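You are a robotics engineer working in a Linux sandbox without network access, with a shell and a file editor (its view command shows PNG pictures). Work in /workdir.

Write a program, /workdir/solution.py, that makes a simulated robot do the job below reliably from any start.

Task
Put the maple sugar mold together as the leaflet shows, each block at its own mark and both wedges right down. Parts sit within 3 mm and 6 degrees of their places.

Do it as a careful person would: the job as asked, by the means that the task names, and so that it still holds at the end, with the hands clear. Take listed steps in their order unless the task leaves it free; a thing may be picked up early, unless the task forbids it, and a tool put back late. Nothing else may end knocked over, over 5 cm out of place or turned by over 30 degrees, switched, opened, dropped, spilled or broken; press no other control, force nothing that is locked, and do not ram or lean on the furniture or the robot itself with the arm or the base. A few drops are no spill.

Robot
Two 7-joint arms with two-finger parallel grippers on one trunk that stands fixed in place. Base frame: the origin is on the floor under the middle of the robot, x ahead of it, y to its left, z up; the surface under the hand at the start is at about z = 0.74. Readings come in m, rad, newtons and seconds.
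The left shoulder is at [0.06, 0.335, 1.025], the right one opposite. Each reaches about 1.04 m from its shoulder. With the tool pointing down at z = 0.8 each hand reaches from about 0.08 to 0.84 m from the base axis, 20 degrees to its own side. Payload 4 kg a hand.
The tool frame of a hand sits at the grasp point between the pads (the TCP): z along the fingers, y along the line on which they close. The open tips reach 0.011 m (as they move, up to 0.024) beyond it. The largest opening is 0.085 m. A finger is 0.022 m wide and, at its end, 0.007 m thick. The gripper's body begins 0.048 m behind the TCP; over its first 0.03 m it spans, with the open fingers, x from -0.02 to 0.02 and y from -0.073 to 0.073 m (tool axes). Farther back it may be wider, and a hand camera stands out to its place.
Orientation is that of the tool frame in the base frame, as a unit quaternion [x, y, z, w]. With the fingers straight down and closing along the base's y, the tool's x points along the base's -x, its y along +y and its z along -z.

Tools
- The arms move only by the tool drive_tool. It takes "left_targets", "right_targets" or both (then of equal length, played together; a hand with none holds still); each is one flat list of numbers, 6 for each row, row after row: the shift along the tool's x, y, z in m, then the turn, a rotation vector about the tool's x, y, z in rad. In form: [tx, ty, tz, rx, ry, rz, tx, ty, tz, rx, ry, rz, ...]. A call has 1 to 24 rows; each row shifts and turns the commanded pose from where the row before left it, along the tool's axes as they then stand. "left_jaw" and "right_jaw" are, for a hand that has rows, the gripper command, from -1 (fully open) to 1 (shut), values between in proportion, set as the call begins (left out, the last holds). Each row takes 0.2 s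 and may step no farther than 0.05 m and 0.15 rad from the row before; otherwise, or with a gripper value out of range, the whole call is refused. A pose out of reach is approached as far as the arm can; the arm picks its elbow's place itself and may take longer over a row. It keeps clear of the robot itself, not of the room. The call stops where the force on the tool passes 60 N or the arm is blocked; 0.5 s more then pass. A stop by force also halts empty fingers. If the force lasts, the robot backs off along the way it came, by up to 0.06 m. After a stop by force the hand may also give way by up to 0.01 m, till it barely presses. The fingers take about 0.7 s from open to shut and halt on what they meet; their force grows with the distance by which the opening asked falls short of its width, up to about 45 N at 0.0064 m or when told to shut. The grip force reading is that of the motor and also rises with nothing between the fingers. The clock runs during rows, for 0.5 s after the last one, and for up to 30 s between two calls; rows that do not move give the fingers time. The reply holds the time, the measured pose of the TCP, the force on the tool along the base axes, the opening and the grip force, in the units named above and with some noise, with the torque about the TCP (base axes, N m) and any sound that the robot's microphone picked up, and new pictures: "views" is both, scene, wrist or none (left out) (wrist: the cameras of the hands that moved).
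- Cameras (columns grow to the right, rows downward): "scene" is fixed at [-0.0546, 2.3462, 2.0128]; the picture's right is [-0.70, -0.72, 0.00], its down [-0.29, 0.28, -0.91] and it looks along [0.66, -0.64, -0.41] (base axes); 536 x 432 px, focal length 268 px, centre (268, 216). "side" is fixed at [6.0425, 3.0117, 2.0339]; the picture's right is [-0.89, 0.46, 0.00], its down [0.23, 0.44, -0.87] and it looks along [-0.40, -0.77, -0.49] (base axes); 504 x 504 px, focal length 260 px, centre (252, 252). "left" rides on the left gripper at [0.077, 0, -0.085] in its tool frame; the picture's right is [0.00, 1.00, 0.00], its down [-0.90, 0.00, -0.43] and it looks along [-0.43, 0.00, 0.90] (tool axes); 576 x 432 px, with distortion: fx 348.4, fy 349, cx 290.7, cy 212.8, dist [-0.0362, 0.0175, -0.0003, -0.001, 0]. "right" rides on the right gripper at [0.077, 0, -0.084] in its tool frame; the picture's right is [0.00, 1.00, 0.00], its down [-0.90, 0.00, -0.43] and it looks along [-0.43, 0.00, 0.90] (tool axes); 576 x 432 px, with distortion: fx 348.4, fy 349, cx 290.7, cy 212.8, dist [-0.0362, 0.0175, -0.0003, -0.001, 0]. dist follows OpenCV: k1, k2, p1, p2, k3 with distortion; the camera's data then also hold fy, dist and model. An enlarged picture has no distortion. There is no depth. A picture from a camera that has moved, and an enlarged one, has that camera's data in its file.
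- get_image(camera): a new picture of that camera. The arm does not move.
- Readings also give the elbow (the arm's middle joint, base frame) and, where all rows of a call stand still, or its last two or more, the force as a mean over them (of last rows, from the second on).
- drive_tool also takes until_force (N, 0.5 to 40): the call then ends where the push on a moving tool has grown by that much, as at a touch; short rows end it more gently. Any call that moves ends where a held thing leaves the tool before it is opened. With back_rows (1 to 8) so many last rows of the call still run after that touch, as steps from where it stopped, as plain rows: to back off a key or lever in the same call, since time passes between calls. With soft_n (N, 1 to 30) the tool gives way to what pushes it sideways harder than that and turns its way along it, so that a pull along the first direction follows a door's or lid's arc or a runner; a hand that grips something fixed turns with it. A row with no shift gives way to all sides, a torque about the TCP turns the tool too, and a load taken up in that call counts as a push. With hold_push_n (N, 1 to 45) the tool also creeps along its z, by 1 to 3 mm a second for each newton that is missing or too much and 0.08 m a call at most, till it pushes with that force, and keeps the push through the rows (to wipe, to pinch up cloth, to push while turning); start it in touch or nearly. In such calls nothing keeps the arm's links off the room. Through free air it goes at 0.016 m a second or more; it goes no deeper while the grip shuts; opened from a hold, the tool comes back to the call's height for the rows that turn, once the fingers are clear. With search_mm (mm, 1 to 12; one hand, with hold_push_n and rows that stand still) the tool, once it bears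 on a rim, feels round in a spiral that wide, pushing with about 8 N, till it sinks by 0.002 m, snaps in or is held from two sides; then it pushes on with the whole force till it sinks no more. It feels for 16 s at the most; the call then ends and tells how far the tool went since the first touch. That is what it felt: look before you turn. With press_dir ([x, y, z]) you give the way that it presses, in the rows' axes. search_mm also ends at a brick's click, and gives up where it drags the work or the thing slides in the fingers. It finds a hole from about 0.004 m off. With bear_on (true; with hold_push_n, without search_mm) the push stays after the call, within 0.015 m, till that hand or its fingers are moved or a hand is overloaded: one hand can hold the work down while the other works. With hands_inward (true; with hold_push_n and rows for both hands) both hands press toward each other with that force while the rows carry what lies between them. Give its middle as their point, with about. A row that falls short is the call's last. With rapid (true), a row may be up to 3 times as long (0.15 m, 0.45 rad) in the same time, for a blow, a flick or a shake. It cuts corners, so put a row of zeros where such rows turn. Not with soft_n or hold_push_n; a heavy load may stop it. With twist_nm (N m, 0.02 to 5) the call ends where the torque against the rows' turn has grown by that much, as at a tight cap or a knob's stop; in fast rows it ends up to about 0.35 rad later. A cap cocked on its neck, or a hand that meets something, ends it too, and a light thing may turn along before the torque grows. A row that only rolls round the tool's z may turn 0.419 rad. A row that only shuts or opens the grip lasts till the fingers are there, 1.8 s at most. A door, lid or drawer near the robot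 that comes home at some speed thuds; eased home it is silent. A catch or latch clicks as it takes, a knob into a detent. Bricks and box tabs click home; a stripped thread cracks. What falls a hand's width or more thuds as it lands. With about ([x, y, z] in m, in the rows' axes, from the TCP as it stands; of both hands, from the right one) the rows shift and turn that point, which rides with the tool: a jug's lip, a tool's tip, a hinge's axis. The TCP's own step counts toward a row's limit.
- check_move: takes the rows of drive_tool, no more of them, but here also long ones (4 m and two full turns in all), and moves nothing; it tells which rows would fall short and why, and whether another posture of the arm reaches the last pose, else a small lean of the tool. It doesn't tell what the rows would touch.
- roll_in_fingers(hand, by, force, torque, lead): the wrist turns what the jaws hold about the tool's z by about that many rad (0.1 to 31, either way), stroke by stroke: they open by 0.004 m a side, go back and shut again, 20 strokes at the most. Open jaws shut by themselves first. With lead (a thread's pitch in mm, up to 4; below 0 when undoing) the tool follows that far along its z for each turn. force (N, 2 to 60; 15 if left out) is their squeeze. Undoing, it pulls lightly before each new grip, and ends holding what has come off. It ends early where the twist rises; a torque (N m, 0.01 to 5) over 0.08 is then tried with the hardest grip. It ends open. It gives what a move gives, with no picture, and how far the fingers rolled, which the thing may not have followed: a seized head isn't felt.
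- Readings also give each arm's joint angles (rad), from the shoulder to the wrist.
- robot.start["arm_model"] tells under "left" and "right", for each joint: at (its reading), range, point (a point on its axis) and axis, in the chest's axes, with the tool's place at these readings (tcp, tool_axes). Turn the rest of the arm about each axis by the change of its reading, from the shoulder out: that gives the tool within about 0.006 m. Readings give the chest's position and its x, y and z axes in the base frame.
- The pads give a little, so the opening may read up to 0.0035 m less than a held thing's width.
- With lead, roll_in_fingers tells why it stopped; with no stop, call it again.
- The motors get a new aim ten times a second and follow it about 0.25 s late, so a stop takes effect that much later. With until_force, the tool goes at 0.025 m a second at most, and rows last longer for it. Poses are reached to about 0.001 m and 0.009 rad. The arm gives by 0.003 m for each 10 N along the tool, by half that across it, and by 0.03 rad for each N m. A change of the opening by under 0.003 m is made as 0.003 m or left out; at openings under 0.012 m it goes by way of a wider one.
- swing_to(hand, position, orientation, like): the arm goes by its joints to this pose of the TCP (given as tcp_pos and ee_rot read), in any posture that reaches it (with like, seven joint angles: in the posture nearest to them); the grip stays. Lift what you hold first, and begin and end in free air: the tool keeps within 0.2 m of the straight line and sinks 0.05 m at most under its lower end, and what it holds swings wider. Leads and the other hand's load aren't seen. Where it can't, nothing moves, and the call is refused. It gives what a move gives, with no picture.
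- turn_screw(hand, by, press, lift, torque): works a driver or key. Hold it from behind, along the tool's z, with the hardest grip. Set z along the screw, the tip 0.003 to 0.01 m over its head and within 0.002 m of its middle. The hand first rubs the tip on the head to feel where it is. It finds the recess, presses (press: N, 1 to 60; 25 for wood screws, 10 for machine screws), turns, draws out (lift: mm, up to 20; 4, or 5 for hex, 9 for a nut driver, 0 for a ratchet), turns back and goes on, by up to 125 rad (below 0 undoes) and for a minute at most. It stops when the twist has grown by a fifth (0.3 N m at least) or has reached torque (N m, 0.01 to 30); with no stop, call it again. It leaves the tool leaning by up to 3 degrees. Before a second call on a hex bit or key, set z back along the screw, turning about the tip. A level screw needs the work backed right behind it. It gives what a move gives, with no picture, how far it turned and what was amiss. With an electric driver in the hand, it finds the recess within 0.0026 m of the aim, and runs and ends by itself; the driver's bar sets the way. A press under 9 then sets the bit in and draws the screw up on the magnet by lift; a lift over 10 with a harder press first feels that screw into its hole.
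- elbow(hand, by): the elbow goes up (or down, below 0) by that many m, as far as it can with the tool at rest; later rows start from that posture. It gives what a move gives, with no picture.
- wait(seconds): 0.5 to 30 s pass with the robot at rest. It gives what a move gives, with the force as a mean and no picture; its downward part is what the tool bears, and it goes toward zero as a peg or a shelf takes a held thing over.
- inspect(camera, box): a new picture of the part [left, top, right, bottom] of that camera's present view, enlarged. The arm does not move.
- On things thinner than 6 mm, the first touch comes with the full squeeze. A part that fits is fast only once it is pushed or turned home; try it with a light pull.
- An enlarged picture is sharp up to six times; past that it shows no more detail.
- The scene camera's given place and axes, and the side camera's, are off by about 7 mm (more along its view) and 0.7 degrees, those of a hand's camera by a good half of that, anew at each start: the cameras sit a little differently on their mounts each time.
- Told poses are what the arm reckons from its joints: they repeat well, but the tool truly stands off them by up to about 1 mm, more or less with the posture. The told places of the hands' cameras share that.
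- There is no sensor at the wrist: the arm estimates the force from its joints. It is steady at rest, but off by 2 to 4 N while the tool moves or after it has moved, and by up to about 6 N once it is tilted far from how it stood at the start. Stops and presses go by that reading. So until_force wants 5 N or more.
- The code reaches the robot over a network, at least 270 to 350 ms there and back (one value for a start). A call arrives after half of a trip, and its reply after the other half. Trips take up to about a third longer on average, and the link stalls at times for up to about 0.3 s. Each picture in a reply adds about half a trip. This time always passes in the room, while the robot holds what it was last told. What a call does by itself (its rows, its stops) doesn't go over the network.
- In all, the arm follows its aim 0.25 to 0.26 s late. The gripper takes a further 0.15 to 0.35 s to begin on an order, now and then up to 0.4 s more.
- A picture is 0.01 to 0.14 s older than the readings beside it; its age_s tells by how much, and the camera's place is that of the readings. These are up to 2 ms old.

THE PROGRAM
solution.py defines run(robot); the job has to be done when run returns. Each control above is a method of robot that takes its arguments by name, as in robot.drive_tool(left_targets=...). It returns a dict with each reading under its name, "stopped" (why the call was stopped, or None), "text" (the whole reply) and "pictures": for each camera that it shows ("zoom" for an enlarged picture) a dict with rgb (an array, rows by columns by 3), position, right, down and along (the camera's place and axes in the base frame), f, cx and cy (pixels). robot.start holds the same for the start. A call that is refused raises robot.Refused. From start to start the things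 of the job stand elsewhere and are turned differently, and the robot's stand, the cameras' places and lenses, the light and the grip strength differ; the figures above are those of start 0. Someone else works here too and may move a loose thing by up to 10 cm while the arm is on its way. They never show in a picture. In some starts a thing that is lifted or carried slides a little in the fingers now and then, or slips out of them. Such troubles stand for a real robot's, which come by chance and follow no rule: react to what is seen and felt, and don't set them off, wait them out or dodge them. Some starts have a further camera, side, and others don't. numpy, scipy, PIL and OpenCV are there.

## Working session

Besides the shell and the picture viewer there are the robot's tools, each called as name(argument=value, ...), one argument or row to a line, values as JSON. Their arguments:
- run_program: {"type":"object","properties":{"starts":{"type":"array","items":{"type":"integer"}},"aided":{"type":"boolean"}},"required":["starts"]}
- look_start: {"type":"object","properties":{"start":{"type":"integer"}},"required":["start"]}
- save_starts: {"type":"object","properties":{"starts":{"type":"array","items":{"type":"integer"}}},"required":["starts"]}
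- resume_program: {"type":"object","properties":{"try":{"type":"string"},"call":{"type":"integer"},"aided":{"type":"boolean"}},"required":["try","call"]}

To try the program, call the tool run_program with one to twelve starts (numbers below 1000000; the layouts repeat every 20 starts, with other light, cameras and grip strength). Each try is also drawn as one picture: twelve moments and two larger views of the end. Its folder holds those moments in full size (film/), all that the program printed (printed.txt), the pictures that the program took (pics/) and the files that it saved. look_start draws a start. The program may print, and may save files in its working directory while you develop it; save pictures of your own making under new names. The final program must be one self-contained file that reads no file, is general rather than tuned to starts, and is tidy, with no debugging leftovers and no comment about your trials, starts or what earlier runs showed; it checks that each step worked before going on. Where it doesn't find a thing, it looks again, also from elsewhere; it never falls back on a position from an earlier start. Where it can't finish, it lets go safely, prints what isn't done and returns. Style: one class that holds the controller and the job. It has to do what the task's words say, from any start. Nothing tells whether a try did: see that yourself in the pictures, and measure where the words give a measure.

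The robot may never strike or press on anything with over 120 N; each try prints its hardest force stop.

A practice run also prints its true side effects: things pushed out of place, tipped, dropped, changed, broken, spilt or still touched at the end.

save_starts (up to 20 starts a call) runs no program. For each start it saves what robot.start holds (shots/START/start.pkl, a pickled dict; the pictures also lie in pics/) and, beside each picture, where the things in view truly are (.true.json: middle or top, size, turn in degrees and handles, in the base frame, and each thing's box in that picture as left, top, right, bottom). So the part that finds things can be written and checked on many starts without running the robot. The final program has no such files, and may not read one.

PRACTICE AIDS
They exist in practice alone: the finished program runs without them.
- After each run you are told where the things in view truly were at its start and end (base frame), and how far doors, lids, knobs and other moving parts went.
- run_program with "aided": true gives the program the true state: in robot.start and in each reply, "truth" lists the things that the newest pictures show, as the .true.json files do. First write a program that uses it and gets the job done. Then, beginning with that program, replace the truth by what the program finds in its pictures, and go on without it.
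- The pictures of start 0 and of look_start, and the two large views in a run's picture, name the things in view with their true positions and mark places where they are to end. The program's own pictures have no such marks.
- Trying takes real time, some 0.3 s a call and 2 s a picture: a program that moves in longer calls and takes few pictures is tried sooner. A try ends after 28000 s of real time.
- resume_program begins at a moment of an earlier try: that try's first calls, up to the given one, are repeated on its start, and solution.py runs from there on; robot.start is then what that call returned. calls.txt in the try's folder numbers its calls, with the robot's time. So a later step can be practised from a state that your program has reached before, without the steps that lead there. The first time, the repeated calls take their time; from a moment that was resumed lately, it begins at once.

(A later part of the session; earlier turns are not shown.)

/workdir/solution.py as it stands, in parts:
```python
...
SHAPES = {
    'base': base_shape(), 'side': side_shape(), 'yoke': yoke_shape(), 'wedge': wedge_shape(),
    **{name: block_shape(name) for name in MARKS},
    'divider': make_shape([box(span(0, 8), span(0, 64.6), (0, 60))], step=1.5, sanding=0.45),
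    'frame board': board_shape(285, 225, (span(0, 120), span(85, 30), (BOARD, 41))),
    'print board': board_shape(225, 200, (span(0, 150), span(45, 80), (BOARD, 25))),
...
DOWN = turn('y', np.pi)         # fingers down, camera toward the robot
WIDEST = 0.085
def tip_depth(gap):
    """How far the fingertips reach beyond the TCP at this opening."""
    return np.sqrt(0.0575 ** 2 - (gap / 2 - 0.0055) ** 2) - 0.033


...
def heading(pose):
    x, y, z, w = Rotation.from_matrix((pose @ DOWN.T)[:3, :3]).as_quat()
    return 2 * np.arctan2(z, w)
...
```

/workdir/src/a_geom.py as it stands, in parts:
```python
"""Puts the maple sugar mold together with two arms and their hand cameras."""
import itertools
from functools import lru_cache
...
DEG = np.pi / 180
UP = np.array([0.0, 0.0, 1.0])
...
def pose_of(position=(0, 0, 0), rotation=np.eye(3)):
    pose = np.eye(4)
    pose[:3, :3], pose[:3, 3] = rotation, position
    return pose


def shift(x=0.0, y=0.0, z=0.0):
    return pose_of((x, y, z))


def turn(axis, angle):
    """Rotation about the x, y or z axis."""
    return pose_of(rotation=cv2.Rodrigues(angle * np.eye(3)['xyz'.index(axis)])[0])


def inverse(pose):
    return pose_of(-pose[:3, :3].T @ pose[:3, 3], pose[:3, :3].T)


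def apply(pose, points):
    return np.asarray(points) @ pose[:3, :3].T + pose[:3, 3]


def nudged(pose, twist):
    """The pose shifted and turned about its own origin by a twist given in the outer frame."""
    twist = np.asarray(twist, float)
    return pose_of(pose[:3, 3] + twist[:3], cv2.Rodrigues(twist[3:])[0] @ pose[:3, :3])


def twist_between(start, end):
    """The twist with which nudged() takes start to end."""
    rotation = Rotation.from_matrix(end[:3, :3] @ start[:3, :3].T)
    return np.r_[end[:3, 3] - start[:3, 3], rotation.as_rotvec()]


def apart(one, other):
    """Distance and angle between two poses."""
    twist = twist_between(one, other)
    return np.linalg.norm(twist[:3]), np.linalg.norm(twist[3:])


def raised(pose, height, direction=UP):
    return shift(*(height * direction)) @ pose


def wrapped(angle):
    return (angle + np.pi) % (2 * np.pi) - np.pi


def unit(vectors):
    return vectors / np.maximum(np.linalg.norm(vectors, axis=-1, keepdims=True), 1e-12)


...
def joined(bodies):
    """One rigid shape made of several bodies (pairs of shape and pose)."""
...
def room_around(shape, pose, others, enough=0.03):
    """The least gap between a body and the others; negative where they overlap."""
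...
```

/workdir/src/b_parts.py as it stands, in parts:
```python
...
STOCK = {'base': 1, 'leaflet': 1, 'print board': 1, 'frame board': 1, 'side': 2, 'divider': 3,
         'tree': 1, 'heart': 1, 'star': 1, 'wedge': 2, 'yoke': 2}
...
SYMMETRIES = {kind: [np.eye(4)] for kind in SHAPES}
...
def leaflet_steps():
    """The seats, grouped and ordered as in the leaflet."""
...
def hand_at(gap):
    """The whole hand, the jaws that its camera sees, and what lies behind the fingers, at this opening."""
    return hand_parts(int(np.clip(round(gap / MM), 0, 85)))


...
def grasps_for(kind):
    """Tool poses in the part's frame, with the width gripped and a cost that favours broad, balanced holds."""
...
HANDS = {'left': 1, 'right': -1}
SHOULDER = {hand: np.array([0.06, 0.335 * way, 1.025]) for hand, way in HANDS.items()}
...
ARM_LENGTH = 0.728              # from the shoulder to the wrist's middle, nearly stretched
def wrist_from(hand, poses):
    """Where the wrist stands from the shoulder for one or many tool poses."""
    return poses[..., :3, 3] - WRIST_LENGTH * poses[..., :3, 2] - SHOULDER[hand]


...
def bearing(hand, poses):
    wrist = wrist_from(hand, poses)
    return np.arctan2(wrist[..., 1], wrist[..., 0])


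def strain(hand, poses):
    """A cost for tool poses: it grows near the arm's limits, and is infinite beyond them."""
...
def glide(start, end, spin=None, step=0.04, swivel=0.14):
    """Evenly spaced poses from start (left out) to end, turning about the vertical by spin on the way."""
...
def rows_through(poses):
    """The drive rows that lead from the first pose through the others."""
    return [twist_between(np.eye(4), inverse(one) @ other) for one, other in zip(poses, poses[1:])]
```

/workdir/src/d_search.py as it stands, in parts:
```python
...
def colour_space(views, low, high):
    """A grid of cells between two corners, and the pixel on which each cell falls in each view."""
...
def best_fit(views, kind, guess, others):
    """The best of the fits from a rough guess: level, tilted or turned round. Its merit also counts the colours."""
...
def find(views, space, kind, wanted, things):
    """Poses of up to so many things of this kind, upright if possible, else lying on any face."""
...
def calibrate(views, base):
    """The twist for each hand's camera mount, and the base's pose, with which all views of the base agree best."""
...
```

```bash
cd /workdir; cat > src/e_job.py <<'E'


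# ---------------------------------------------------------------- the job

TABLE = 0.74                    # about the table's height; it is measured at the base
HOVER = 0.07                    # from this far above a grasp the hand looks at the part
PARKED = {hand: shift(0.38, 0.45 * way, 1.02) @ turn('z', 1.2 * way) @ DOWN for hand, way in HANDS.items()}

# Survey views for the left hand, mirrored for the right: aim x and y, distance, and heading and lean in degrees.
TOURS = [
    [(0.60, 0.34, 0.43, 12, 22), (0.60, 0.0, 0.40, -12, 34), (0.59, 0.0, 0.38, 35, 12), (0.58, 0.0, 0.36, 85, 25),
     (0.60, 0.33, 0.42, 70, 30)],
    [(0.44, 0.32, 0.40, 20, 5), (0.70, 0.36, 0.36, 5, 25), (0.68, 0.06, 0.36, -20, 28), (0.44, 0.0, 0.36, -50, 25),
     (0.42, 0.0, 0.34, 120, 12), (0.50, 0.36, 0.40, 110, 20)],
]


class MoldBuilder:
    """Finds the parts with the hand cameras and sets them into the mold, one by one, looking at every step.

    A step that goes wrong raises RuntimeError; the job then frees the hands, looks round and takes it up again.
    """

    def __init__(self, robot):
        self.robot, self.readings = robot, robot.start
        self.tool, self.told_mount, self.mount = {}, {}, {}
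        self.note(robot.start)
        for hand in HANDS:
            self.told_mount[hand] = inverse(self.tool[hand]) @ self.camera_pose(robot.start['pictures'][hand])
        self.mount.update(self.told_mount)
        self.held = dict.fromkeys(HANDS)
        self.things, self.steps = [], leaflet_steps()
        self.table, self.calibrated = TABLE, False

    # ------------------------------------------------------------ what is known

    @property
    def base(self):
        return next((thing for thing in self.things if thing.kind == 'base'), None)

    def at_seat(self, name):
        return next((thing for thing in self.things if thing.seat and thing.seat.name == name), None)

    def open_seats(self):
        """The empty seats of the first step that is not finished."""
        for step in self.steps:
            seats = [seat for seat in step if not self.at_seat(seat.name)]
            if seats:
                return seats
        return []

    def bodies(self, *left_out):
        """Everything that stands on the table, as pairs of shape and pose."""
        return [(SHAPES[thing.kind], thing.pose) for thing in self.things
                if not any(thing is other for other in (*left_out, *self.held.values()))]

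    def mold(self):
        return [thing for thing in self.things if thing.seat or thing.kind == 'base']

    def move_mold(self, pose):
        """Notes a new pose of the base, and so of all that sits on it."""
        change = pose @ inverse(self.base.pose)
        for thing in self.mold():
            thing.pose = change @ thing.pose

    def seat_pose(self, seat):
        """Where the seat is now, going by the parts that it fits into."""
        pose = self.base.pose @ seat.pose
        mates = [self.at_seat(name) for name in seat.mates]
        twists = [twist_between(pose, mate.pose @ inverse(mate.seat.pose) @ seat.pose) for mate in mates]
        return nudged(pose, np.mean(twists, 0)) if twists else pose

    def room_for_hand(self, pose, gap, others):
        hand = hand_at(gap).whole
        return min(room_around(hand, pose, others), apply(pose, hand.corners)[:, 2].min() - self.table)

    # ------------------------------------------------------------ moving

    def note(self, reply):
        self.readings = reply
        for hand in HANDS:
            rotation = Rotation.from_quat(reply[f'{hand}_ee_rot']).as_matrix()
            self.tool[hand] = pose_of(reply[f'{hand}_tcp_pos'], rotation)

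    def gap(self, hand):
        return self.readings[f'{hand}_finger_gap']

    def drive(self, hand, poses, gap=None, **options):
        """Drives through the poses and tells why it stopped early, if it did."""
        rows = rows_through([self.tool[hand], *poses])
        if gap is not None:
            options[f'{hand}_jaw'] = float(np.clip(1 - 2 * gap / WIDEST, -1, 1))
        for first in range(0, len(rows), 24):
            self.note(self.robot.drive_tool(**{f'{hand}_targets': np.ravel(rows[first:first + 24]).tolist()}, **options))
            thing = self.held[hand]
            if thing:
                thing.pose = self.tool[hand] @ thing.grip
                if self.gap(hand) < thing.width - 0.0045 and gap is None:
                    self.held[hand] = None
                    self.things.remove(thing)
                    raise RuntimeError(f'the {thing.kind} slipped out of the {hand} hand')
            if self.readings['stopped']:
                break
        return self.readings['stopped']

    def set_gap(self, hand, gap):
        self.drive(hand, [self.tool[hand]], gap)

    def settle(self, hand, target, within=0.0004):
        """Goes to a nearby pose and corrects by the readings until the tool is there."""
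        for _ in range(4):
            distance, angle = apart(self.tool[hand], target)
            if distance < within and angle < 8 * within:
                return
            self.drive(hand, [*glide(self.tool[hand], target, step=0.012, swivel=0.05), target])

    def feel_toward(self, hand, target, force, step=0.002):
        """Moves straight toward the target until something pushes back, and tells how far it still is."""
        self.drive(hand, glide(self.tool[hand], target, step=step), until_force=force)
        return apart(self.tool[hand], target)[0]

    def wound(self, hand, corners, step=0.04, swivel=0.14):
        """Poses through the corners, each stretch turning the way round that keeps the last joint in its range."""
        roll, start, poses = self.readings[f'{hand}_joint angles'][6], self.tool[hand], []
        for end in corners:
            swing = wrapped(bearing(hand, end) - bearing(hand, start))
            spins = wrapped(heading(end) - heading(start)) + 2 * np.pi * np.array([0, -1, 1])
            rolls = roll - HANDS[hand] * (spins - swing)
            best = np.argmin(0.15 * np.abs(spins) + 3 * np.maximum(np.abs(rolls) - 2.9, 0))
            poses += glide(start, end, spins[best], step, swivel)
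            roll, start = rolls[best], end
        return poses

    def in_reach(self, hand, corners):
        rows = rows_through([self.tool[hand], *self.wound(hand, corners, 0.3, 1.0)])
        try:
            reply = self.robot.check_move(**{f'{hand}_targets': np.ravel(rows[:24]).tolist()})
        except self.robot.Refused:
            return True
        return 'fall short' not in reply['text']

    def travel(self, hand, target, gap=None):
        """Goes to the target by the lowest way on which the hand and what it holds keep clear of everything."""
        start, thing, others = self.tool[hand], self.held[hand], self.bodies()
        opening = max(self.gap(hand), gap or 0)

        def room(pose):
            least = self.room_for_hand(pose, opening, others)
            return min(least, room_around(SHAPES[thing.kind], pose @ thing.grip, others)) if thing else least

        def aloft(pose, height, inward):
            pose = raised(pose, max(height - pose[2, 3], 0))
            wrist = wrist_from(hand, pose)
            spare = np.hypot(*wrist[:2]) - np.sqrt(max((ARM_LENGTH - 0.008) ** 2 - wrist[2] ** 2, 0.1))
            return raised(pose, -max(spare, inward), unit(wrist * [1, 1, 0])) if height > 0 else pose

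        needed, best = min(0.015, 0.9 * room(start), 0.9 * room(target)), (-np.inf, None)
        for inward, height in itertools.product((0, 0.06, 0.15), (0, *(self.table + np.arange(0.11, 0.28, 0.02)))):
            poses = self.wound(hand, [aloft(start, height, inward), aloft(target, height, inward), target])
            least = min(map(room, poses))
            if least > best[0]:
                best = least, poses
            if least >= needed:
                break
        if best[0] < min(needed, 0.002) - 0.002:
            raise RuntimeError(f'there is no clear way for the {hand} hand')
        self.drive(hand, best[1], gap)
        distance, angle = apart(self.tool[hand], target)
        if distance > 0.02 or angle > 0.15:
            raise RuntimeError(f'the {hand} hand did not get where it should: {self.readings["stopped"]}')

    def clear_way_for(self, hand):
        """Parks the other hand."""
        other = next(name for name in HANDS if name != hand)
        if apart(self.tool[other], PARKED[other])[0] > 0.03:
            self.travel(other, PARKED[other])

    # ------------------------------------------------------------ seeing

    @staticmethod
    def camera_pose(picture):
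        axes = np.array([picture['right'], picture['down'], picture['along']]).T
        return pose_of(picture['position'], Rotation.from_matrix(axes).as_matrix())

    def picture(self, hand):
        height, width = self.robot.start['pictures'][hand]['rgb'].shape[:2]
        picture = self.robot.inspect(camera=hand, box=[0, 0, width, height])['pictures']['zoom']
        tool = self.tool[hand] = self.camera_pose(picture) @ inverse(self.told_mount[hand])
        return Record(image=cv2.GaussianBlur(picture['rgb'].astype(np.float32), (0, 0), 0.7), hand=hand, tool=tool,
                      camera=tool @ self.mount[hand], focal=picture['f'], hand_bodies=[(hand_at(self.gap(hand)).jaws, tool)],
                      centre=np.array([picture['cx'], picture['cy']]) - 0.5)

    def look_at(self, hand, point, distance, yaw, lean):
        camera = shift(*point) @ turn('z', yaw) @ turn('y', -lean) @ DOWN @ turn('z', np.pi / 2) @ shift(z=-distance)
        self.travel(hand, camera @ inverse(self.mount[hand]), WIDEST)
        return self.picture(hand)

    def tour(self, stations):
        views = []
        for hand, way in reversed(HANDS.items()):
            self.clear_way_for(hand)
            for x, y, distance, yaw, lean in stations:
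                views.append(self.look_at(hand, (x, y * way, self.table), distance, yaw * way * DEG, lean * DEG))
        return views

    def missing(self):
        counts = {kind: count - sum(thing.kind == kind for thing in self.things) for kind, count in STOCK.items()}
        return {kind: count for kind, count in counts.items() if count}

    def survey(self):
        """Looks over the table, from further places if need be, until every part is accounted for."""
        views = []
        for stations in TOURS:
            views += self.tour(stations)
            self.take_stock(views)
            if not set(self.missing()) - set(FITTINGS):
                return

    def take_stock(self, views):
        """Checks the known things against the views, and searches them for the rest."""
        def search_space():
            space = colour_space(views, (0.2, -0.62, self.table + 0.002), (1.05, 0.62, self.table + 0.09))
            space.headroom = 0.02
            return space

        space = search_space()
        if not self.calibrated:
            for pose in find(views, space, 'base', 1, []):
                twists, pose = calibrate(views, pose)
                self.mount = {hand: nudged(self.mount[hand], twists[hand]) for hand in HANDS}
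                for view in views:
                    view.camera = view.tool @ self.mount[view.hand]
                self.things.append(Record(kind='base', pose=pose, seat=None))
                self.table, self.calibrated, space = pose[2, 3], True, search_space()
        for thing in [thing for thing in self.things if not thing.seat and thing.kind != 'base']:
            fit = best_fit(views, thing.kind, thing.pose, self.bodies(thing))
            thing.pose = fit.pose
            if fit.merit < 0.6:
                self.things = [other for other in self.things if other is not thing]
        for kind, count in self.missing().items():
            self.things += [Record(kind=kind, pose=pose, seat=None) for pose in find(views, space, kind, count, self.things)]

    def see_thing(self, view, thing, slack):
        """Finds a loose thing again near where it was."""
        shape, others = SHAPES[thing.kind], self.bodies(thing)
        fits = [fit_pose([view], shape, thing.pose, [wide, wide, 0.0015, 0.012, 0.012, 12 * wide], others)
                for wide in {0.002, slack}]
        fit = max(fits, key=lambda fit: fit.support)
        if fit.support < 0.5:
            raise RuntimeError(f'the {thing.kind} is not where it was')
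        thing.pose = fit.pose

    def see_held(self, view, thing):
        """Measures how the thing lies in the fingers."""
        shape, pads = SHAPES[thing.kind], shift(z=tip_depth(thing.width) - 0.007)
        best = fit_pose([view], shape, view.tool @ thing.grip, [0.0015] * 3 + [0.02] * 3)
        if best.support < 0.65:
            slides = [shift(z=drop) @ pads @ turn('y', angle * DEG) @ inverse(pads)
                      for drop in (0, 0.006) for angle in (0, -8, 8, -18, 18)]
            fits = [fit_pose([view], shape, view.tool @ slide @ thing.grip, [0.003] * 3 + [0.04] * 3) for slide in slides]
            best = max([best, *fits], key=lambda fit: fit.support)
        if best.support < 0.4:
            raise RuntimeError(f'the {thing.kind} cannot be made out in the hand')
        thing.pose, thing.grip = best.pose, inverse(view.tool) @ best.pose

    def see_mold(self, view, seat=None, also=()):
        """Finds the mold as a whole, and then the parts that the seat fits into."""
        into, mold = inverse(self.base.pose), self.mold()
        whole = joined([(SHAPES[thing.kind], into @ thing.pose) for thing in mold])
        others = self.bodies(*mold) + [(SHAPES[thing.kind], thing.pose) for thing in self.held.values() if thing]
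        fit = fit_pose([view], whole, self.base.pose, [0.002] * 3 + [0.003, 0.003, 0.012], others)
        if fit.support < 0.55:
            wider = fit_pose([view], whole, self.base.pose, [0.006, 0.006, 0.002, 0.003, 0.003, 0.04], others)
            fit = max(fit, wider, key=lambda each: each.support)
        if fit.support < 0.4:
            raise RuntimeError('the mold is not where it was')
        self.move_mold(fit.pose)
        for mate in map(self.at_seat, seat.mates if seat else ()):
            rest = others + [(SHAPES[thing.kind], thing.pose) for thing in mold if thing is not mate]
            spread = [0.0006, 0.0006, 0.0002, 0.002, 0.002, 0.003]
            mate.pose = fit_pose([view], SHAPES[mate.kind], mate.pose, spread, rest, search=False).pose

    # ------------------------------------------------------------ choosing a grasp

    @staticmethod
    def way_in(pose):
        """The upward direction along which the jaws slide on or off what they straddle."""
        return unit(UP - pose[2, 1] * pose[:3, 1])

    def options(self, thing, goals, hands=HANDS):
        """All grasps that suit both the thing's pose and one of the goals (pose, lift, tag), cheapest first."""
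        grasps, options = grasps_for(thing.kind), []
        picks = thing.pose @ grasps.poses
        for hand in hands:
            cost = grasps.costs + 0.5 * (strain(hand, picks) + strain(hand, raised(picks, 0.6 * HOVER)))
            cost[(picks[:, 2, 2] > -0.6) | (np.abs(picks[:, 2, 1]) > 0.5)] = np.inf
            for pose, lift, tag in goals:
                puts = pose @ grasps.poses
                total = cost + np.where(puts[:, 2, 2] < -0.6, strain(hand, raised(puts, lift)), np.inf)
                options += [Record(cost=total[index], hand=hand, thing=thing, goal=pose, lift=lift, tag=tag,
                                   grasp=grasps.poses[index], width=grasps.widths[index])
                            for index in np.argsort(total)[:300] if np.isfinite(total[index])]
        return options

    def fits_in(self, plan):
        """Chooses how far to open at both ends of the plan; tight room adds to its cost, and none makes it infinite."""
        thing, others = plan.thing, self.bodies(plan.thing)
        if room_around(hand_at(plan.width).unpadded, plan.grasp, [(SHAPES[thing.kind], np.eye(4))]) < 0.003:
            return np.inf
        cost, openings = plan.cost, []
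        for pose, plays in ((plan.goal, (0.005, 0.003)), (thing.pose, (0.011, 0.007, 0.004))):
            tool = pose @ plan.grasp
            shut = self.room_for_hand(tool, plan.width, others)
            if shut < 0.0015:
                return np.inf
            rooms = {play: min(shut, *(self.room_for_hand(raised(tool, height, self.way_in(tool)), plan.width + 2 * play, others)
                                       for height in (0, 0.02))) for play in plays if plan.width + 2 * play < WIDEST}
            play = max(rooms, key=lambda play: min(rooms[play], 0.004) + 0.3 * play)
            if rooms[play] < 0.001:
                return np.inf
            cost += 400 * max(0.0045 - rooms[play], 0) + 30 * (plays[0] - play)
            openings.append(plan.width + 2 * play)
        plan.parting, plan.opening = openings
        return cost

    def choose(self, options):
        """The cheapest option that has room for the hand and that the arm can follow."""
        queue = [(plan.cost, index, False) for index, plan in enumerate(options)]
        heapq.heapify(queue)
        asked = 0
        while queue and asked < 12:
            cost, index, checked = heapq.heappop(queue)
            plan = options[index]
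            if not checked:
                cost = self.fits_in(plan)
                if np.isfinite(cost):
                    heapq.heappush(queue, (cost, index, True))
                continue
            self.clear_way_for(plan.hand)
            pick, put = plan.thing.pose @ plan.grasp, plan.goal @ plan.grasp
            asked += 1
            if self.in_reach(plan.hand, [self.hover(plan), pick, self.hover(plan), raised(put, plan.lift), put]):
                return plan
        return None

    def hover(self, plan):
        pick = plan.thing.pose @ plan.grasp
        poses = [raised(pick, share * HOVER, self.way_in(pick)) for share in (1, 0.8, 0.6)]
        return next((pose for pose in poses if np.isfinite(strain(plan.hand, pose))), poses[-1])

    # ------------------------------------------------------------ picking and placing

    def grasp(self, plan):
        """Looks at the thing from just above, reaches down and shuts the jaws on it."""
        hand, thing = plan.hand, plan.thing
        self.travel(hand, self.hover(plan), plan.opening)
        before = thing.pose
        self.see_thing(self.picture(hand), thing, 0.006)
        if apart(before, thing.pose)[0] > 0.003 and not np.isfinite(self.fits_in(plan)):
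            raise RuntimeError(f'there is no room to grip the {thing.kind} as planned')
        way = self.way_in(thing.pose @ plan.grasp)
        self.settle(hand, raised(thing.pose @ plan.grasp, 0.03, way), 0.002)
        self.see_thing(self.picture(hand), thing, 0.002)
        self.settle(hand, raised(thing.pose @ plan.grasp, 0.03, way), 0.0008)
        if self.feel_toward(hand, thing.pose @ plan.grasp, 9, 0.004) > 0.003:
            raise RuntimeError(f'the fingers met something on the way to the {thing.kind}')
        self.set_gap(hand, 0)
        if abs(self.gap(hand) - plan.width + 0.001) > 0.003:
            raise RuntimeError(f'the jaws did not close on the {thing.kind} as they should')
        thing.grip, thing.width = inverse(self.tool[hand]) @ thing.pose, plan.width
        thing.grip[1, 3] = inverse(plan.grasp)[1, 3]
        self.held[hand] = thing

    def lift(self, plan):
        hand, thing = plan.hand, plan.thing
        height = 0.012
        while height < 0.1 and room_around(SHAPES[thing.kind], raised(thing.pose, height), self.bodies()) < 0.006:
            height += 0.006
        self.drive(hand, glide(self.tool[hand], raised(self.tool[hand], height), step=0.008))
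        self.see_held(self.picture(hand), thing)

    def let_go(self, hand, gap, height=0.06):
        self.held[hand] = None
        self.set_gap(hand, gap)
        tool = self.tool[hand]
        self.drive(hand, glide(tool, raised(tool, height, self.way_in(tool)), step=0.012))

    def offset_from(self, seat, thing):
        """How far the thing's corners stand off the seat, along the base's axes, in the nearest of its like poses."""
        goal, corners = self.seat_pose(seat), SHAPES[thing.kind].corners
        offsets = [(apply(thing.pose @ same, corners) - apply(goal, corners)) @ self.base.pose[:3, :3]
                   for same in SYMMETRIES[thing.kind]]
        return min(offsets, key=lambda offset: np.abs(offset).sum())

    def sight(self, hand, seat):
        view = self.picture(hand)
        self.see_held(view, self.held[hand])
        self.see_mold(view, seat)

    def insert(self, hand, seat):
        """Lowers the held part through the seat's gates, lining it up by sight at each and feeling its way down."""
        thing = self.held[hand]

        def tool_for(height, x=0, y=0):
            return shift(*self.base.pose[:3, :3] @ (x, y, height)) @ self.seat_pose(seat) @ inverse(thing.grip)

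        self.travel(hand, tool_for(seat.gates[0, 0] + 0.018, *seat.gates[0, 1:]))
        self.sight(hand, seat)
        tries = [(0, 0), (0, 0), (1, 0), (-1, 0), (0, 1), (0, -1), (2, 0), (-2, 0), (0, 2), (0, -2)]
        for (height, *aside), floor in zip(seat.gates, [*(seat.gates[1:, 0] + 0.004), -0.001]):
            for number, nudge in enumerate(tries):
                place = aside + np.multiply(nudge, 0.0008)
                if number or height == seat.gates[0, 0]:
                    self.settle(hand, tool_for(height + 0.004, *place), 0.001)
                    self.sight(hand, seat)
                self.settle(hand, tool_for(height + 0.003, *place), 0.0003)
                self.feel_toward(hand, tool_for(floor, *place), 7)
                self.sight(hand, seat)
                if self.offset_from(seat, thing)[:, 2].mean() < max(floor, 0) + 0.002:
                    break
            else:
                raise RuntimeError(f'the {seat.name} does not go in')

    def fill(self, seats):
        """Sets one part into one of these seats."""
        options = []
        for thing in [thing for thing in self.things if not thing.seat]:
            goals = [(self.seat_pose(seat) @ same, seat.gates[0, 0] + 0.02, (seat, same))
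                     for seat in seats if seat.kind == thing.kind for same in SYMMETRIES[thing.kind]]
            options += self.options(thing, goals) if goals else []
        plan = self.choose(options)
        if not plan:
            raise RuntimeError(f'there is no way to set the {seats[0].name}')
        hand, thing, (seat, same) = plan.hand, plan.thing, plan.tag
        thing.pose, plan.grasp, plan.goal = thing.pose @ same, same @ plan.grasp, plan.goal @ same
        self.grasp(plan)
        self.lift(plan)
        self.insert(hand, seat)
        self.let_go(hand, plan.parting)
        view = self.picture(hand)
        thing.seat = seat
        self.see_mold(view)
        thing.pose = fit_pose([view], SHAPES[thing.kind], thing.pose, [0.001] * 3 + [0.01] * 3, self.bodies(thing)).pose

    # ------------------------------------------------------------ the base

    def base_strain(self, pose):
        """How far the seats would lie beyond easy reach of the hands on their parts' sides, with the base so."""
        worst = 0.0
        for seat in itertools.chain(*self.steps):
            side = np.mean([thing.pose[1, 3] for thing in self.things if thing.kind == seat.kind] or [0])
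            offset = (pose @ seat.pose)[:2, 3] - SHOULDER['left' if side > 0 else 'right'][:2]
            worst = max(worst, np.linalg.norm(offset) - 0.67)
        return worst

    def draw_base_near(self):
        """Slides the base by its end wall to where all its seats are within easy reach, if they are not."""
        base, rng = self.base, np.random.default_rng(0)
        if self.base_strain(base.pose) < 0.015:
            return
        others, start = self.bodies(*self.mold()), base.pose
        needed = min(0.012, room_around(SHAPES['base'], start, others) - 0.001)

        def clear(one, other):
            return all(room_around(SHAPES['base'], pose, others) > needed for pose in glide(one, other, None, 0.02, 0.1))

        def somewhere(middle, spread):
            x, y, yaw = middle + rng.normal(size=3) * spread
            return nudged(start, [x - start[0, 3], y - start[1, 3], 0, 0, 0, yaw])

        ends = [somewhere((0.47, 0.0, 0), (0.06, 0.05, 0.4)) for _ in range(600)]
        ends = [end for end in ends if self.base_strain(end) <= 0 and apply(end, SHAPES['base'].corners)[:, 0].min() > 0.27]
        ends.sort(key=lambda end: np.dot(apart(start, end), (1, 0.1)))
        ends = [end for end in ends if room_around(SHAPES['base'], end, others) > 0.02][:25]
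        stops = [start] + [somewhere((start[0, 3] - 0.05, start[1, 3], 0), (0.05, 0.015, 0.25)) for _ in range(60)]
        ways = ((stop, end) for stop in stops if clear(start, stop) for end in ends if clear(stop, end))
        for stop, end in itertools.islice(ways, 6):
            plan = self.choose(self.options(base, [(end, 0.04, None)]))
            if plan:
                self.grasp(plan)
                tools = [self.tool[plan.hand], stop @ inverse(base.grip), end @ inverse(base.grip)]
                self.drive(plan.hand, [pose for one, other in zip(tools, tools[1:]) for pose in glide(one, other, None, 0.01, 0.04)])
                self.let_go(plan.hand, plan.parting)
                self.see_thing(self.picture(plan.hand), base, 0.006)
                return

    # ------------------------------------------------------------ the whole job

    def build(self):
        self.survey()
        self.draw_base_near()
        while self.open_seats():
            self.fill(self.open_seats())
        for hand in HANDS:
            self.clear_way_for(hand)


def run(robot):
    MoldBuilder(robot).build()
E
sed -i 's/^import itertools/import heapq\nimport itertools/' src/a_geom.py
cat > dev/debug_tail.py <<'E'


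# ======== development only
import pickle, time, traceback, sys
np.set_printoptions(precision=2, suppress=True, linewidth=200)
K6 = np.array([1e3] * 3 + [1 / DEG] * 3)
LOG = open('log.txt', 'w')
def log(*a): print(*a, file=LOG, flush=True)
STATE = Record(n=0, calls=0, view=None, job=None, depth=0)
def wrap_method(name, before=None, after=None):
    f = getattr(MoldBuilder, name)
    def g(self, *a, **k):
        if before: before(self, *a, **k)
        t = time.process_time()
        r = f(self, *a, **k)
        if after: after(self, r, time.process_time() - t, *a, **k)
        return r
    setattr(MoldBuilder, name, g)
def flush_view(self):
    v = STATE.view
    if v is None: return
    B = STATE.bodies
    pickle.dump(dict(camera=v.camera, tool=v.tool, focal=v.focal, centre=v.centre, hand=v.hand, gap=STATE.gap, bodies=B), open('v%03d.pkl' % v.n, 'wb'))
def snap(self): STATE.bodies = [(t.kind, t.pose.copy(), t.seat.name if t.seat else None) for t in self.things]; flush_view(self)
def after_picture(self, v, dt, hand):
    STATE.n += 1; v.n = STATE.n; STATE.view = v; STATE.gap = self.gap(hand); snap(self)
    log('  pic', v.n, hand)
wrap_method('picture', after=after_picture)
_fit = fit_pose
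def fit_pose(views, shape, guess, spread, others=(), search=True):
    r = _fit(views, shape, guess, spread, others, search)
    if len(views) == 1 and STATE.depth == 0:
        log('    fit', next((k for k, s in SHAPES.items() if s is shape), 'mold'), '%.2f' % r.support, r.count, twist_between(guess, r.pose) * K6)
    return r
def quiet(self, *a): STATE.depth += 1
def loud(self, r, dt, *a):
    STATE.depth -= 1; snap(self)
    log('stock %.0fs' % dt, 'missing', self.missing(), 'table %.4f' % self.table)
    for t in self.things: log('   ', t.kind, t.pose[:3, 3] * 1e3, Rotation.from_matrix(t.pose[:3, :3]).as_euler('ZYX', True), t.seat.name if t.seat else '')
wrap_method('take_stock', quiet, loud)
for _n in ('see_thing', 'see_held', 'see_mold'): wrap_method(_n, after=lambda self, *a, **k: snap(self))
def after_drive(self, r, dt, hand, poses, gap=None, **k):
    R = self.readings
    log('  drive t%.0f' % R['t'], hand[0], len(poses), 'err', twist_between(poses[-1], self.tool[hand]) * K6, 'F', np.array(R[hand + '_wrist_force']).round(1), 'gap %.1f' % (self.gap(hand) * 1e3), 'q7 %.1f' % R[hand + '_joint angles'][6], k or '', r or '', [l for l in R['text'].split('\n') if 'sound' in l.lower()] or '')
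wrap_method('drive', after=after_drive)
def after_choose(self, p, dt, options):
    if p is None: return log('CHOOSE none of', len(options), '%.1fs' % dt)
    T = p.thing.pose @ p.grasp
    log('CHOOSE', p.thing.kind, p.hand, p.tag[0].name if p.tag else None, 'cost %.2f' % p.cost, 'of', len(options), 'tip', (p.grasp @ shift(z=tip_depth(p.width)))[:3, 3] * 1e3, 'w %.0f open %.0f part %.0f' % (p.width * 1e3, p.opening * 1e3, p.parting * 1e3), 'lean %.0f' % (np.arccos(-T[2, 2]) / DEG), '%.1fs' % dt)
wrap_method('choose', after=after_choose)
wrap_method('in_reach', after=lambda self, r, dt, *a: r or log('  not in reach'))
def after_sight(self, r, dt, hand, seat):
    o = self.offset_from(seat, self.held[hand]) * 1e3; log('   offset', o.min(0), o.max(0))
wrap_method('sight', after=after_sight)
def after_fill(self, r, dt, seats):
    snap(self)
    for s in seats:
        t = self.at_seat(s.name)
        if t: o = self.offset_from(s, t) * 1e3; log('SEATED', s.name, o.min(0), o.max(0))
wrap_method('fill', after=after_fill)
_print = print
def print(*a, **k):
    _print(*a, **k)
    if 'file' not in k: _print('SAID', *a, file=LOG, flush=True)
def run(robot):
    job = MoldBuilder(robot)
    try:
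        job.build()
    except Exception as e:
        log(traceback.format_exc()); print('CRASH', repr(e))
    print('seated', sum(bool(t.seat) for t in job.things), 't', job.readings['t'], 'cpu %.0f' % time.process_time())
E
cat > dev/make.sh <<'E'
#!/bin/sh
cd /workdir; cat src/[a-e]_*.py > solution.py
[ "$1" = final ] || cat dev/debug_tail.py >> solution.py
python -m py_compile solution.py && wc -l solution.py
E
chmod +x dev/make.sh; sed -i 's/\[a-d\]/[a-e]/' dev/common.py; dev/make.sh
```

```text
1336 solution.py
```

run_program(
  starts=[0],
)

```text
start 0: the program ran to its end; ended at 197 s after 102 calls; force stops 0; side effects: none; picture: runs/008_start0/film.png
truly, at the start (base frame, m): mold base middle [0.504, -0.006, 0.771], turned -180.0 degrees; tree block middle [0.413, -0.384, 0.749], turned 95.0 degrees; heart block middle [0.522, -0.175, 0.756], turned -85.0 degrees; star block middle [0.525, -0.304, 0.76], turned 45.0 degrees; divider middle [0.61, -0.245, 0.783], turned -90.0 degrees; divider middle [0.61, -0.305, 0.783], turned -90.0 degrees; divider middle [0.61, -0.365, 0.783], turned -90.0 degrees; mold side middle [0.508, 0.32, 0.773], turned -90.0 degrees; yoke middle [0.62, 0.391, 0.773], turned 0.0 degrees; wedge middle [0.683, 0.354, 0.781], turned -90.0 degrees; mold side middle [0.56, 0.32, 0.773], turned 90.0 degrees; yoke middle [0.62, 0.247, 0.773], turned 0.0 degrees; wedge middle [0.683, 0.284, 0.781], turned -90.0 degrees; mold print board middle [0.565, -0.305, 0.752], turned -90.0 degrees; mold frame board middle [0.598, 0.32, 0.76], turned -90.0 degrees; sugar mold leaflet middle [0.847, 0.077, 0.873], turned -92.0 degrees
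truly, at the end (base frame, m): mold base middle [0.504, -0.006, 0.771], turned 180.0 degrees; tree block middle [0.562, -0.009, 0.767], turned 179.0 degrees; heart block middle [0.504, -0.008, 0.767], turned 180.0 degrees; star block middle [0.446, -0.008, 0.767], turned 180.0 degrees; mold side middle [0.508, 0.32, 0.773], turned -90.0 degrees; yoke middle [0.62, 0.391, 0.773], turned 0.0 degrees; wedge middle [0.683, 0.354, 0.781], turned -90.0 degrees; mold side middle [0.56, 0.32, 0.773], turned 90.0 degrees; yoke middle [0.62, 0.247, 0.773], turned 0.0 degrees; wedge middle [0.683, 0.284, 0.781], turned -90.0 degrees; mold print board middle [0.565, -0.305, 0.752], turned -90.0 degrees; sugar mold leaflet middle [0.847, 0.077, 0.873], turned -92.0 degrees; mold frame board middle [0.598, 0.32, 0.76], turned -90.0 degrees; battery charger middle [0.46, 0.78, 0.89], turned 90.0 degrees; lamp battery middle [0.63, 0.72, 0.881], turned -86.0 degrees
CRASH RuntimeError('there is no way to set the marked-edge side')
seated 3 t 195.8 cpu 46
```

```bash
cd /workdir; cut -c1-200 runs/008_start0/log.txt | head -150; ls runs/008_start0/pics | head -30
```

```text
  drive t3 l 11 err [ 0.1   0.9  -0.1  -0.    0.    0.06] F [-0.4  0.1 -0.4] gap 85.3 q7 2.3   
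  drive t5 r 5 err [ 0.06  0.02 -0.5   0.18 -0.01  0.  ] F [-0.8  0.8  0.1] gap 85.3 q7 2.5   
  pic 1 right
  drive t8 r 10 err [ 0.24  0.59 -0.42 -0.11 -0.23 -0.09] F [-1.5  1.4  2. ] gap 85.3 q7 2.1   
  pic 2 right
  drive t12 r 11 err [-0.11  0.02 -0.72 -0.01  0.17 -0.07] F [ 0.2  0.3 -0.1] gap 85.3 q7 1.8   
  pic 3 right
  drive t16 r 10 err [ 0.02  0.33  0.03 -0.05  0.1  -0.15] F [-0.7  0.7  0.2] gap 85.3 q7 0.8   
  pic 4 right
  drive t19 r 10 err [ 0.76 -0.77 -0.92  0.13 -0.13 -0.14] F [-0.7  1.2 -0.7] gap 85.3 q7 1.3   
  pic 5 right
  drive t22 r 10 err [ 0.3 -0.1  0.6  0.   0.   0.1] F [-0.1  1.5 -0.3] gap 85.3 q7 2.1   
  drive t25 l 10 err [ 0.16  0.14  0.69 -0.06  0.09  0.07] F [-0.2  0.8 -0.7] gap 85.3 q7 2.8   
  pic 6 left
  drive t29 l 10 err [-1.21 -0.52  0.15 -0.02 -0.46 -0.21] F [ 0.   0.9 -1.1] gap 85.3 q7 2.4   
  pic 7 left
  drive t32 l 11 err [ 0.8   0.83 -0.59  0.03  0.13 -0.06] F [0.1 0.7 0.5] gap 85.3 q7 1.9   
  pic 8 left
  drive t36 l 10 err [-0.63 -1.41  0.76 -0.18  0.08 -0.19] F [-0.2  0.6 -0.3] gap 85.3 q7 1.0   
  pic 9 left
  drive t40 l 10 err [ 0.69 -0.86  1.43  0.17 -0.3   0.11] F [0.5 0.  0.8] gap 85.3 q7 1.6   
  pic 10 left
stock 29s missing {} table 0.7396
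    base [502.74  -4.63 739.6 ] [-179.79    0.01    0.  ] 
    leaflet [847.68  78.13 743.4 ] [-92.24   0.03  -0.05] 
    print board [ 564.6  -304.16  739.68] [-89.91  -0.01   0.06] 
    frame board [596.26 321.16 740.27] [-90.     0.03   0.03] 
    side [506.39 321.16 750.82] [-89.99   0.18   0.65] 
    side [506.13 321.15 750.85] [-89.99   0.18   0.28] 
    divider [ 609.69 -364.46  752.34] [-89.6   -0.25   0.1 ] 
    divider [ 609.66 -364.35  752.34] [90.4   0.12 -0.05] 
    divider [ 609.64 -244.66  752.41] [-89.54  -0.73   0.24] 
    tree [ 412.42 -383.74  739.21] [95.35  0.3   0.09] 
    heart [ 521.21 -177.17  746.3 ] [-84.79 -15.91  -1.88] 
    star [ 524.57 -303.13  751.3 ] [45.59 -0.26  0.44] 
    wedge [681.47 286.27 752.17] [-91.27   0.08   0.02] 
    wedge [681.45 286.26 752.15] [-89.72   0.06   0.03] 
    yoke [618.44 249.13 750.44] [ 0.    0.12 -0.06] 
    yoke [618.39 249.15 750.23] [-0.03  0.34 -0.12] 
  drive t73 l 10 err [ 1.1  -1.2  -0.2  -0.06 -0.32 -0.2 ] F [ 0.5  0.8 -0.4] gap 85.3 q7 2.3   
CHOOSE star right star block cost 0.96 of 1564 tip [ 0.  -0.   4.5] w 48 open 70 part 58 lean 1 1.1s
  drive t79 r 22 err [ 0.09  0.08 -0.2   0.13  0.48 -0.25] F [-0.2  1.8  1.4] gap 70.5 q7 -0.9   
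  pic 11 right
    fit star 0.98 246 [ 0.28  0.24 -1.48 -0.47 -0.27 -0.02]
    fit star 0.98 246 [ 0.28  0.24 -1.47 -0.47 -0.26 -0.03]
  drive t82 r 5 err [ 0.25 -0.86  0.18 -0.15 -0.18  0.38] F [-0.9  3.2  1.3] gap 70.5 q7 -0.9   
  pic 12 right
    fit star 0.97 248 [ 0.11 -0.06  0.16 -0.13  0.09 -0.01]
  drive t84 r 2 err [ 0.9  -0.96 -0.59  0.09 -0.32 -0.22] F [-0.8  1.5  0.9] gap 70.5 q7 -0.9   
  drive t85 r 2 err [ 0.1  -0.36  0.41  0.09 -0.32 -0.22] F [-0.6  1.   1.4] gap 70.5 q7 -0.9   
  drive t86 r 2 err [-0.6   0.34  0.31  0.03  0.44  0.39] F [-1.9  1.6  1.4] gap 70.0 q7 -0.9   
  drive t87 r 2 err [ 0.1  -0.16 -0.39  0.09 -0.32 -0.12] F [-1.   1.3  1.6] gap 70.5 q7 -0.9   
  drive t90 r 8 err [ 0.76  0.1   0.11 -0.31  0.21 -0.12] F [-0.5  0.8  0.1] gap 70.5 q7 -0.9 {'until_force': 9}  
  drive t92 r 1 err [ 0.5  -0.3   0.2   0.19  0.17 -0.11] F [-1.   0.8  0.2] gap 48.0 q7 -0.9   
  drive t93 r 2 err [-0.5  -0.3   0.    0.11 -0.04 -0.  ] F [-1.5  0.5 -1.2] gap 48.0 q7 -0.9   
  pic 13 right
    fit star 0.96 250 [ 1.16 -0.91  0.25  0.23  0.25 -0.09]
  drive t99 r 21 err [-0.36 -0.98 -0.27  0.09 -0.21  0.09] F [-1.   1.2  0.9] gap 48.0 q7 0.4   
  pic 14 right
    fit star 0.94 250 [-0.04 -0.09 -0.17 -0.24 -0.03  0.02]
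    fit mold 0.89 406 [ 0.11  0.59  0.46 -0.01 -0.08 -0.06]
   offset [ 0.68  1.66 24.28] [ 0.93  1.89 24.68]
  drive t101 r 3 err [ 0.25  0.08 -0.62 -0.13 -0.17  0.17] F [-1.5  1.1  1.6] gap 48.0 q7 0.3   
  pic 15 right
    fit star 0.94 250 [ 0.07 -0.03  0.01 -0.06 -0.14  0.13]
    fit mold 0.87 416 [-0.07  0.22  0.01 -0.08 -0.04  0.  ]
   offset [-0.09  0.01 10.49] [ 0.29  0.33 10.96]
  drive t103 r 2 err [ 0.66 -0.31  0.62  0.29 -0.02 -0.19] F [-2.   1.9  0.7] gap 48.0 q7 0.3   
  drive t104 r 2 err [-0.14  0.49 -0.68 -0.11  0.38 -0.19] F [0.2 0.5 0.6] gap 48.0 q7 0.3   
  drive t105 r 2 err [ 0.76 -0.11  0.72  0.29 -0.02  0.13] F [-0.7  1.4  0.9] gap 48.0 q7 0.3   
  drive t107 r 2 err [-0.84 -0.01 -0.38 -0.44  0.06  0.13] F [-0.7  1.7  1.1] gap 48.0 q7 0.3   
  drive t109 r 6 err [ 0.24 -0.5   0.32  0.21 -0.1   0.13] F [-2.4 -0.2  2.3] gap 48.0 q7 0.3 {'until_force': 7}  
  pic 16 right
    fit star 0.93 250 [-0.08 -0.03 -0.01  0.    0.21 -0.17]
    fit mold 0.88 386 [-0.12  0.05  0.2  -0.01 -0.05 -0.01]
   offset [ 0.43  0.45 -0.82] [ 0.51  0.5  -0.52]
  drive t111 r 1 err [ 0.81 -0.08 -0.17  0.1  -0.05 -0.05] F [-2.5  0.   2. ] gap 58.0 q7 0.3   
  drive t113 r 5 err [ 0.42  0.3  -0.3   0.    0.    0.  ] F [-1.2  2.3  0.2] gap 58.0 q7 0.4   
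  pic 17 right
    fit mold 0.86 857 [-0.04 -0.21 -0.32 -0.03  0.01  0.02]
    fit star 0.95 246 [ 0.    0.32 -0.51 -0.11  0.06 -0.03]
SEATED star block [ 0.41  0.13 -1.3 ] [ 0.5   0.14 -1.05]
CHOOSE tree right tree block cost 0.95 of 1062 tip [0.  0.  4.5] w 54 open 76 part 64 lean 0 0.1s
  drive t120 r 24 err [-0.46  0.1  -0.54  0.23  0.01 -0.25] F [-1.8  2.4  1.5] gap 76.0 q7 -1.3   
  pic 18 right
    fit tree 0.94 285 [ 0.7   0.54 -0.29  0.07  0.38  0.23]
    fit tree 0.94 285 [ 0.71  0.55 -0.3   0.09  0.36  0.23]
  drive t122 r 5 err [-0.54 -1.02 -0.94  0.04 -0.1   0.09] F [-1.9  1.1  0.5] gap 76.0 q7 -1.2   
  pic 19 right
    fit tree 0.95 285 [-0.06 -0.08  0.02  0.12  0.03  0.08]
  drive t124 r 2 err [ 0.41 -0.08  0.35 -0.07 -0.3   0.17] F [-1.7  0.6  0.3] gap 76.0 q7 -1.2   
  drive t127 r 8 err [-0.96 -0.66 -0.76 -0.17  0.1  -0.24] F [-2.2  1.8  1.1] gap 76.0 q7 -1.2 {'until_force': 9}  
  drive t129 r 1 err [ 0.2  -0.2   0.6   0.08 -0.08 -0.  ] F [-2.4  1.9  1.2] gap 53.5 q7 -1.2   
  drive t130 r 2 err [-0.2  0.1 -0.5  0.   0.   0. ] F [-2.   1.5 -0.1] gap 53.5 q7 -1.2   
  pic 20 right
    fit tree 0.90 270 [ 0.36 -0.59  0.14  0.21 -0.2  -0.07]
  drive t135 r 14 err [ 1.1  -1.24 -0.26  0.04 -0.01  0.12] F [-1.8  1.2 -0.2] gap 53.5 q7 -0.7   
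  pic 21 right
    fit tree 0.88 269 [-0.11  0.12 -0.13 -0.19  0.2   0.19]
    fit mold 0.76 658 [ 0.93  0.13  1.05 -0.02  0.19 -0.02]
   offset [ 2.1   0.08 61.81] [ 2.37  0.35 62.01]
  drive t137 r 3 err [ 0.51 -0.74 -1.05 -0.13  0.   -0.24] F [0.4 1.7 0.3] gap 53.5 q7 -0.8   
  drive t138 r 2 err [-0.39  0.16  0.55 -0.13  0.    0.22] F [-0.4  0.9  1.2] gap 53.5 q7 -0.7   
  pic 22 right
    fit tree 0.89 269 [-0.06 -0.01 -0.   -0.06  0.12  0.03]
    fit mold 0.77 631 [-0.06  0.05  0.14 -0.01  0.23 -0.1 ]
   offset [ 2.68 -0.94 49.51] [ 3.04 -0.57 49.73]
  drive t140 r 2 err [ 0.5  -0.89  0.33  0.17  0.24 -0.11] F [-0.1  0.6  0.8] gap 53.5 q7 -0.7   
  drive t141 r 2 err [ 0.1  -0.09  0.13 -0.06 -0.11 -0.11] F [-0.9  0.6  0.4] gap 53.5 q7 -0.8   
  drive t142 r 2 err [ 0.2  -0.19  0.13 -0.06 -0.11 -0.11] F [-0.9  0.6  0.3] gap 53.5 q7 -0.8   
  drive t144 r 2 err [-0.1   0.21  0.23  0.05  0.01  0.23] F [0.  0.3 0.1] gap 53.5 q7 -0.7   
  drive t148 r 19 err [ 0.56  0.02 -1.28  0.05  0.12  0.23] F [-2.   1.8  0.4] gap 53.5 q7 -0.7 {'until_force': 7}  
  pic 23 right
    fit tree 0.63 269 [ 0.54  0.22  0.48 -0.    0.2   0.29]
    fit tree 0.63 270 [0.62 0.24 0.56 0.01 0.14 0.29]
    fit tree 0.61 269 [ 1.6   0.11 -0.11 -0.31 -7.19  0.46]
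    fit tree 0.62 269 [-0.26  0.35  1.13  0.35  7.52  0.03]
    fit tree 0.55 267 [-8.45  0.46  0.15  0.64 11.26 -0.18]
    fit tree 0.42 265 [-4.25  1.56  3.83 -3.38 -0.08  2.36]
    fit tree 0.63 269 [ 0.35  0.2   6.32 -0.16  0.32  0.43]
    fit tree 0.41 268 [-4.54 -1.64 -0.25  0.8  -2.05 -0.54]
    fit tree 0.40 267 [ 3.32 -0.51  4.35 -1.59 -1.9   1.1 ]
    fit tree 0.37 268 [-5.31  0.11  2.14 -1.13 -2.75  1.07]
    fit tree 0.48 269 [-7.97  0.38  5.47  0.07  3.17  0.19]
    fit mold 0.75 423 [ 0.21 -0.11 -0.6  -0.   -0.08  0.13]
   offset [ 1.37 -1.18 10.31] [ 2.07 -0.66 11.  ]
  drive t150 r 2 err [ 0.93 -0.16  0.37  0.12 -0.39 -0.27] F [-2.4  0.1  0.6] gap 53.5 q7 -0.8   
  drive t152 r 2 err [-0.37 -0.26 -0.93  0.13  0.41 -0.27] F [-1.6  0.8  1.4] gap 53.5 q7 -0.8   
  drive t153 r 2 err [ 0.93  0.04  1.07  0.12 -0.51  0.3 ] F [-1.5  0.5  0.7] gap 53.5 q7 -0.8   
  drive t154 r 2 err [-0.97  0.04 -0.73 -0.34 -0.05  0.3 ] F [-1.9  1.2  0.2] gap 53.5 q7 -0.8   
  drive t156 r 6 err [ 0.26 -0.42  0.17  0.12  0.29 -0.15] F [-1.8  1.4  0.7] gap 53.5 q7 -0.8 {'until_force': 7}  
  pic 24 right
    fit tree 0.39 269 [-0.15  0.03 -0.09 -0.23 -0.69  0.21]
    fit tree 0.39 269 [-0.25 -0.02 -0.19 -0.52 -0.87  0.48]
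    fit tree 0.27 268 [-2.21  0.4  -0.25 -0.05  1.8  -0.73]
    fit tree 0.35 269 [-3.46 -0.02  1.28 -0.05 -4.85  0.61]
    fit tree 0.29 268 [-1.64  0.06 -1.77  0.07 -4.04 -1.9 ]
    fit tree 0.34 268 [ 0.66  0.17  1.33 -1.55 -4.02  1.99]
    fit tree 0.27 269 [ 8.5  -0.17  3.73 -0.    2.75  0.31]
    fit tree 0.26 269 [ 8.67 -0.11  2.19 -0.41  1.56  0.39]
    fit tree 0.27 269 [9.05 0.1  6.23 0.24 4.36 0.3 ]
    fit tree 0.42 269 [ 8.96 -0.1  -0.94 -1.89  2.98  0.7 ]
    fit tree 0.32 268 [-1.67  0.28  5.96  0.06 -1.89  0.66]
    fit mold 0.71 392 [ 0.49 -0.02 -0.81 -0.08 -0.07 -0.25]
   offset [-12.61  -1.29 -17.05] [-2.67 -0.61  3.1 ]
  drive t158 r 1 err [ 0.53 -0.81  0.12  0.12 -0.19  0.03] F [-2.   1.4  0.9] gap 64.8 q7 -0.8   
  drive t160 r 6 err [ 0.1   0.32 -0.1   0.    0.    0.  ] F [-0.9  2.5  1.1] gap 64.8 q7 -0.8   
  pic 25 right
    fit mold 0.73 925 [-0.37 -0.33  1.1  -0.01  0.17  0.06]
    fit tree 0.43 122 [-0.32 -0.42  0.54 -0.01 -0.07  0.03]
000_left.json
000_left.png
000_right.json
000_right.png
000_scene.json
000_scene.png
000_side.json
000_side.png
003_zoom.json
003_zoom.png
006_zoom.json
006_zoom.png
009_zoom.json
009_zoom.png
011_zoom.json
011_zoom.png
014_zoom.json
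014_zoom.png
018_zoom.json
018_zoom.png
020_zoom.json
020_zoom.png
023_zoom.json
023_zoom.png
025_zoom.json
025_zoom.png
028_zoom.json
028_zoom.png
034_zoom.json
034_zoom.png
```

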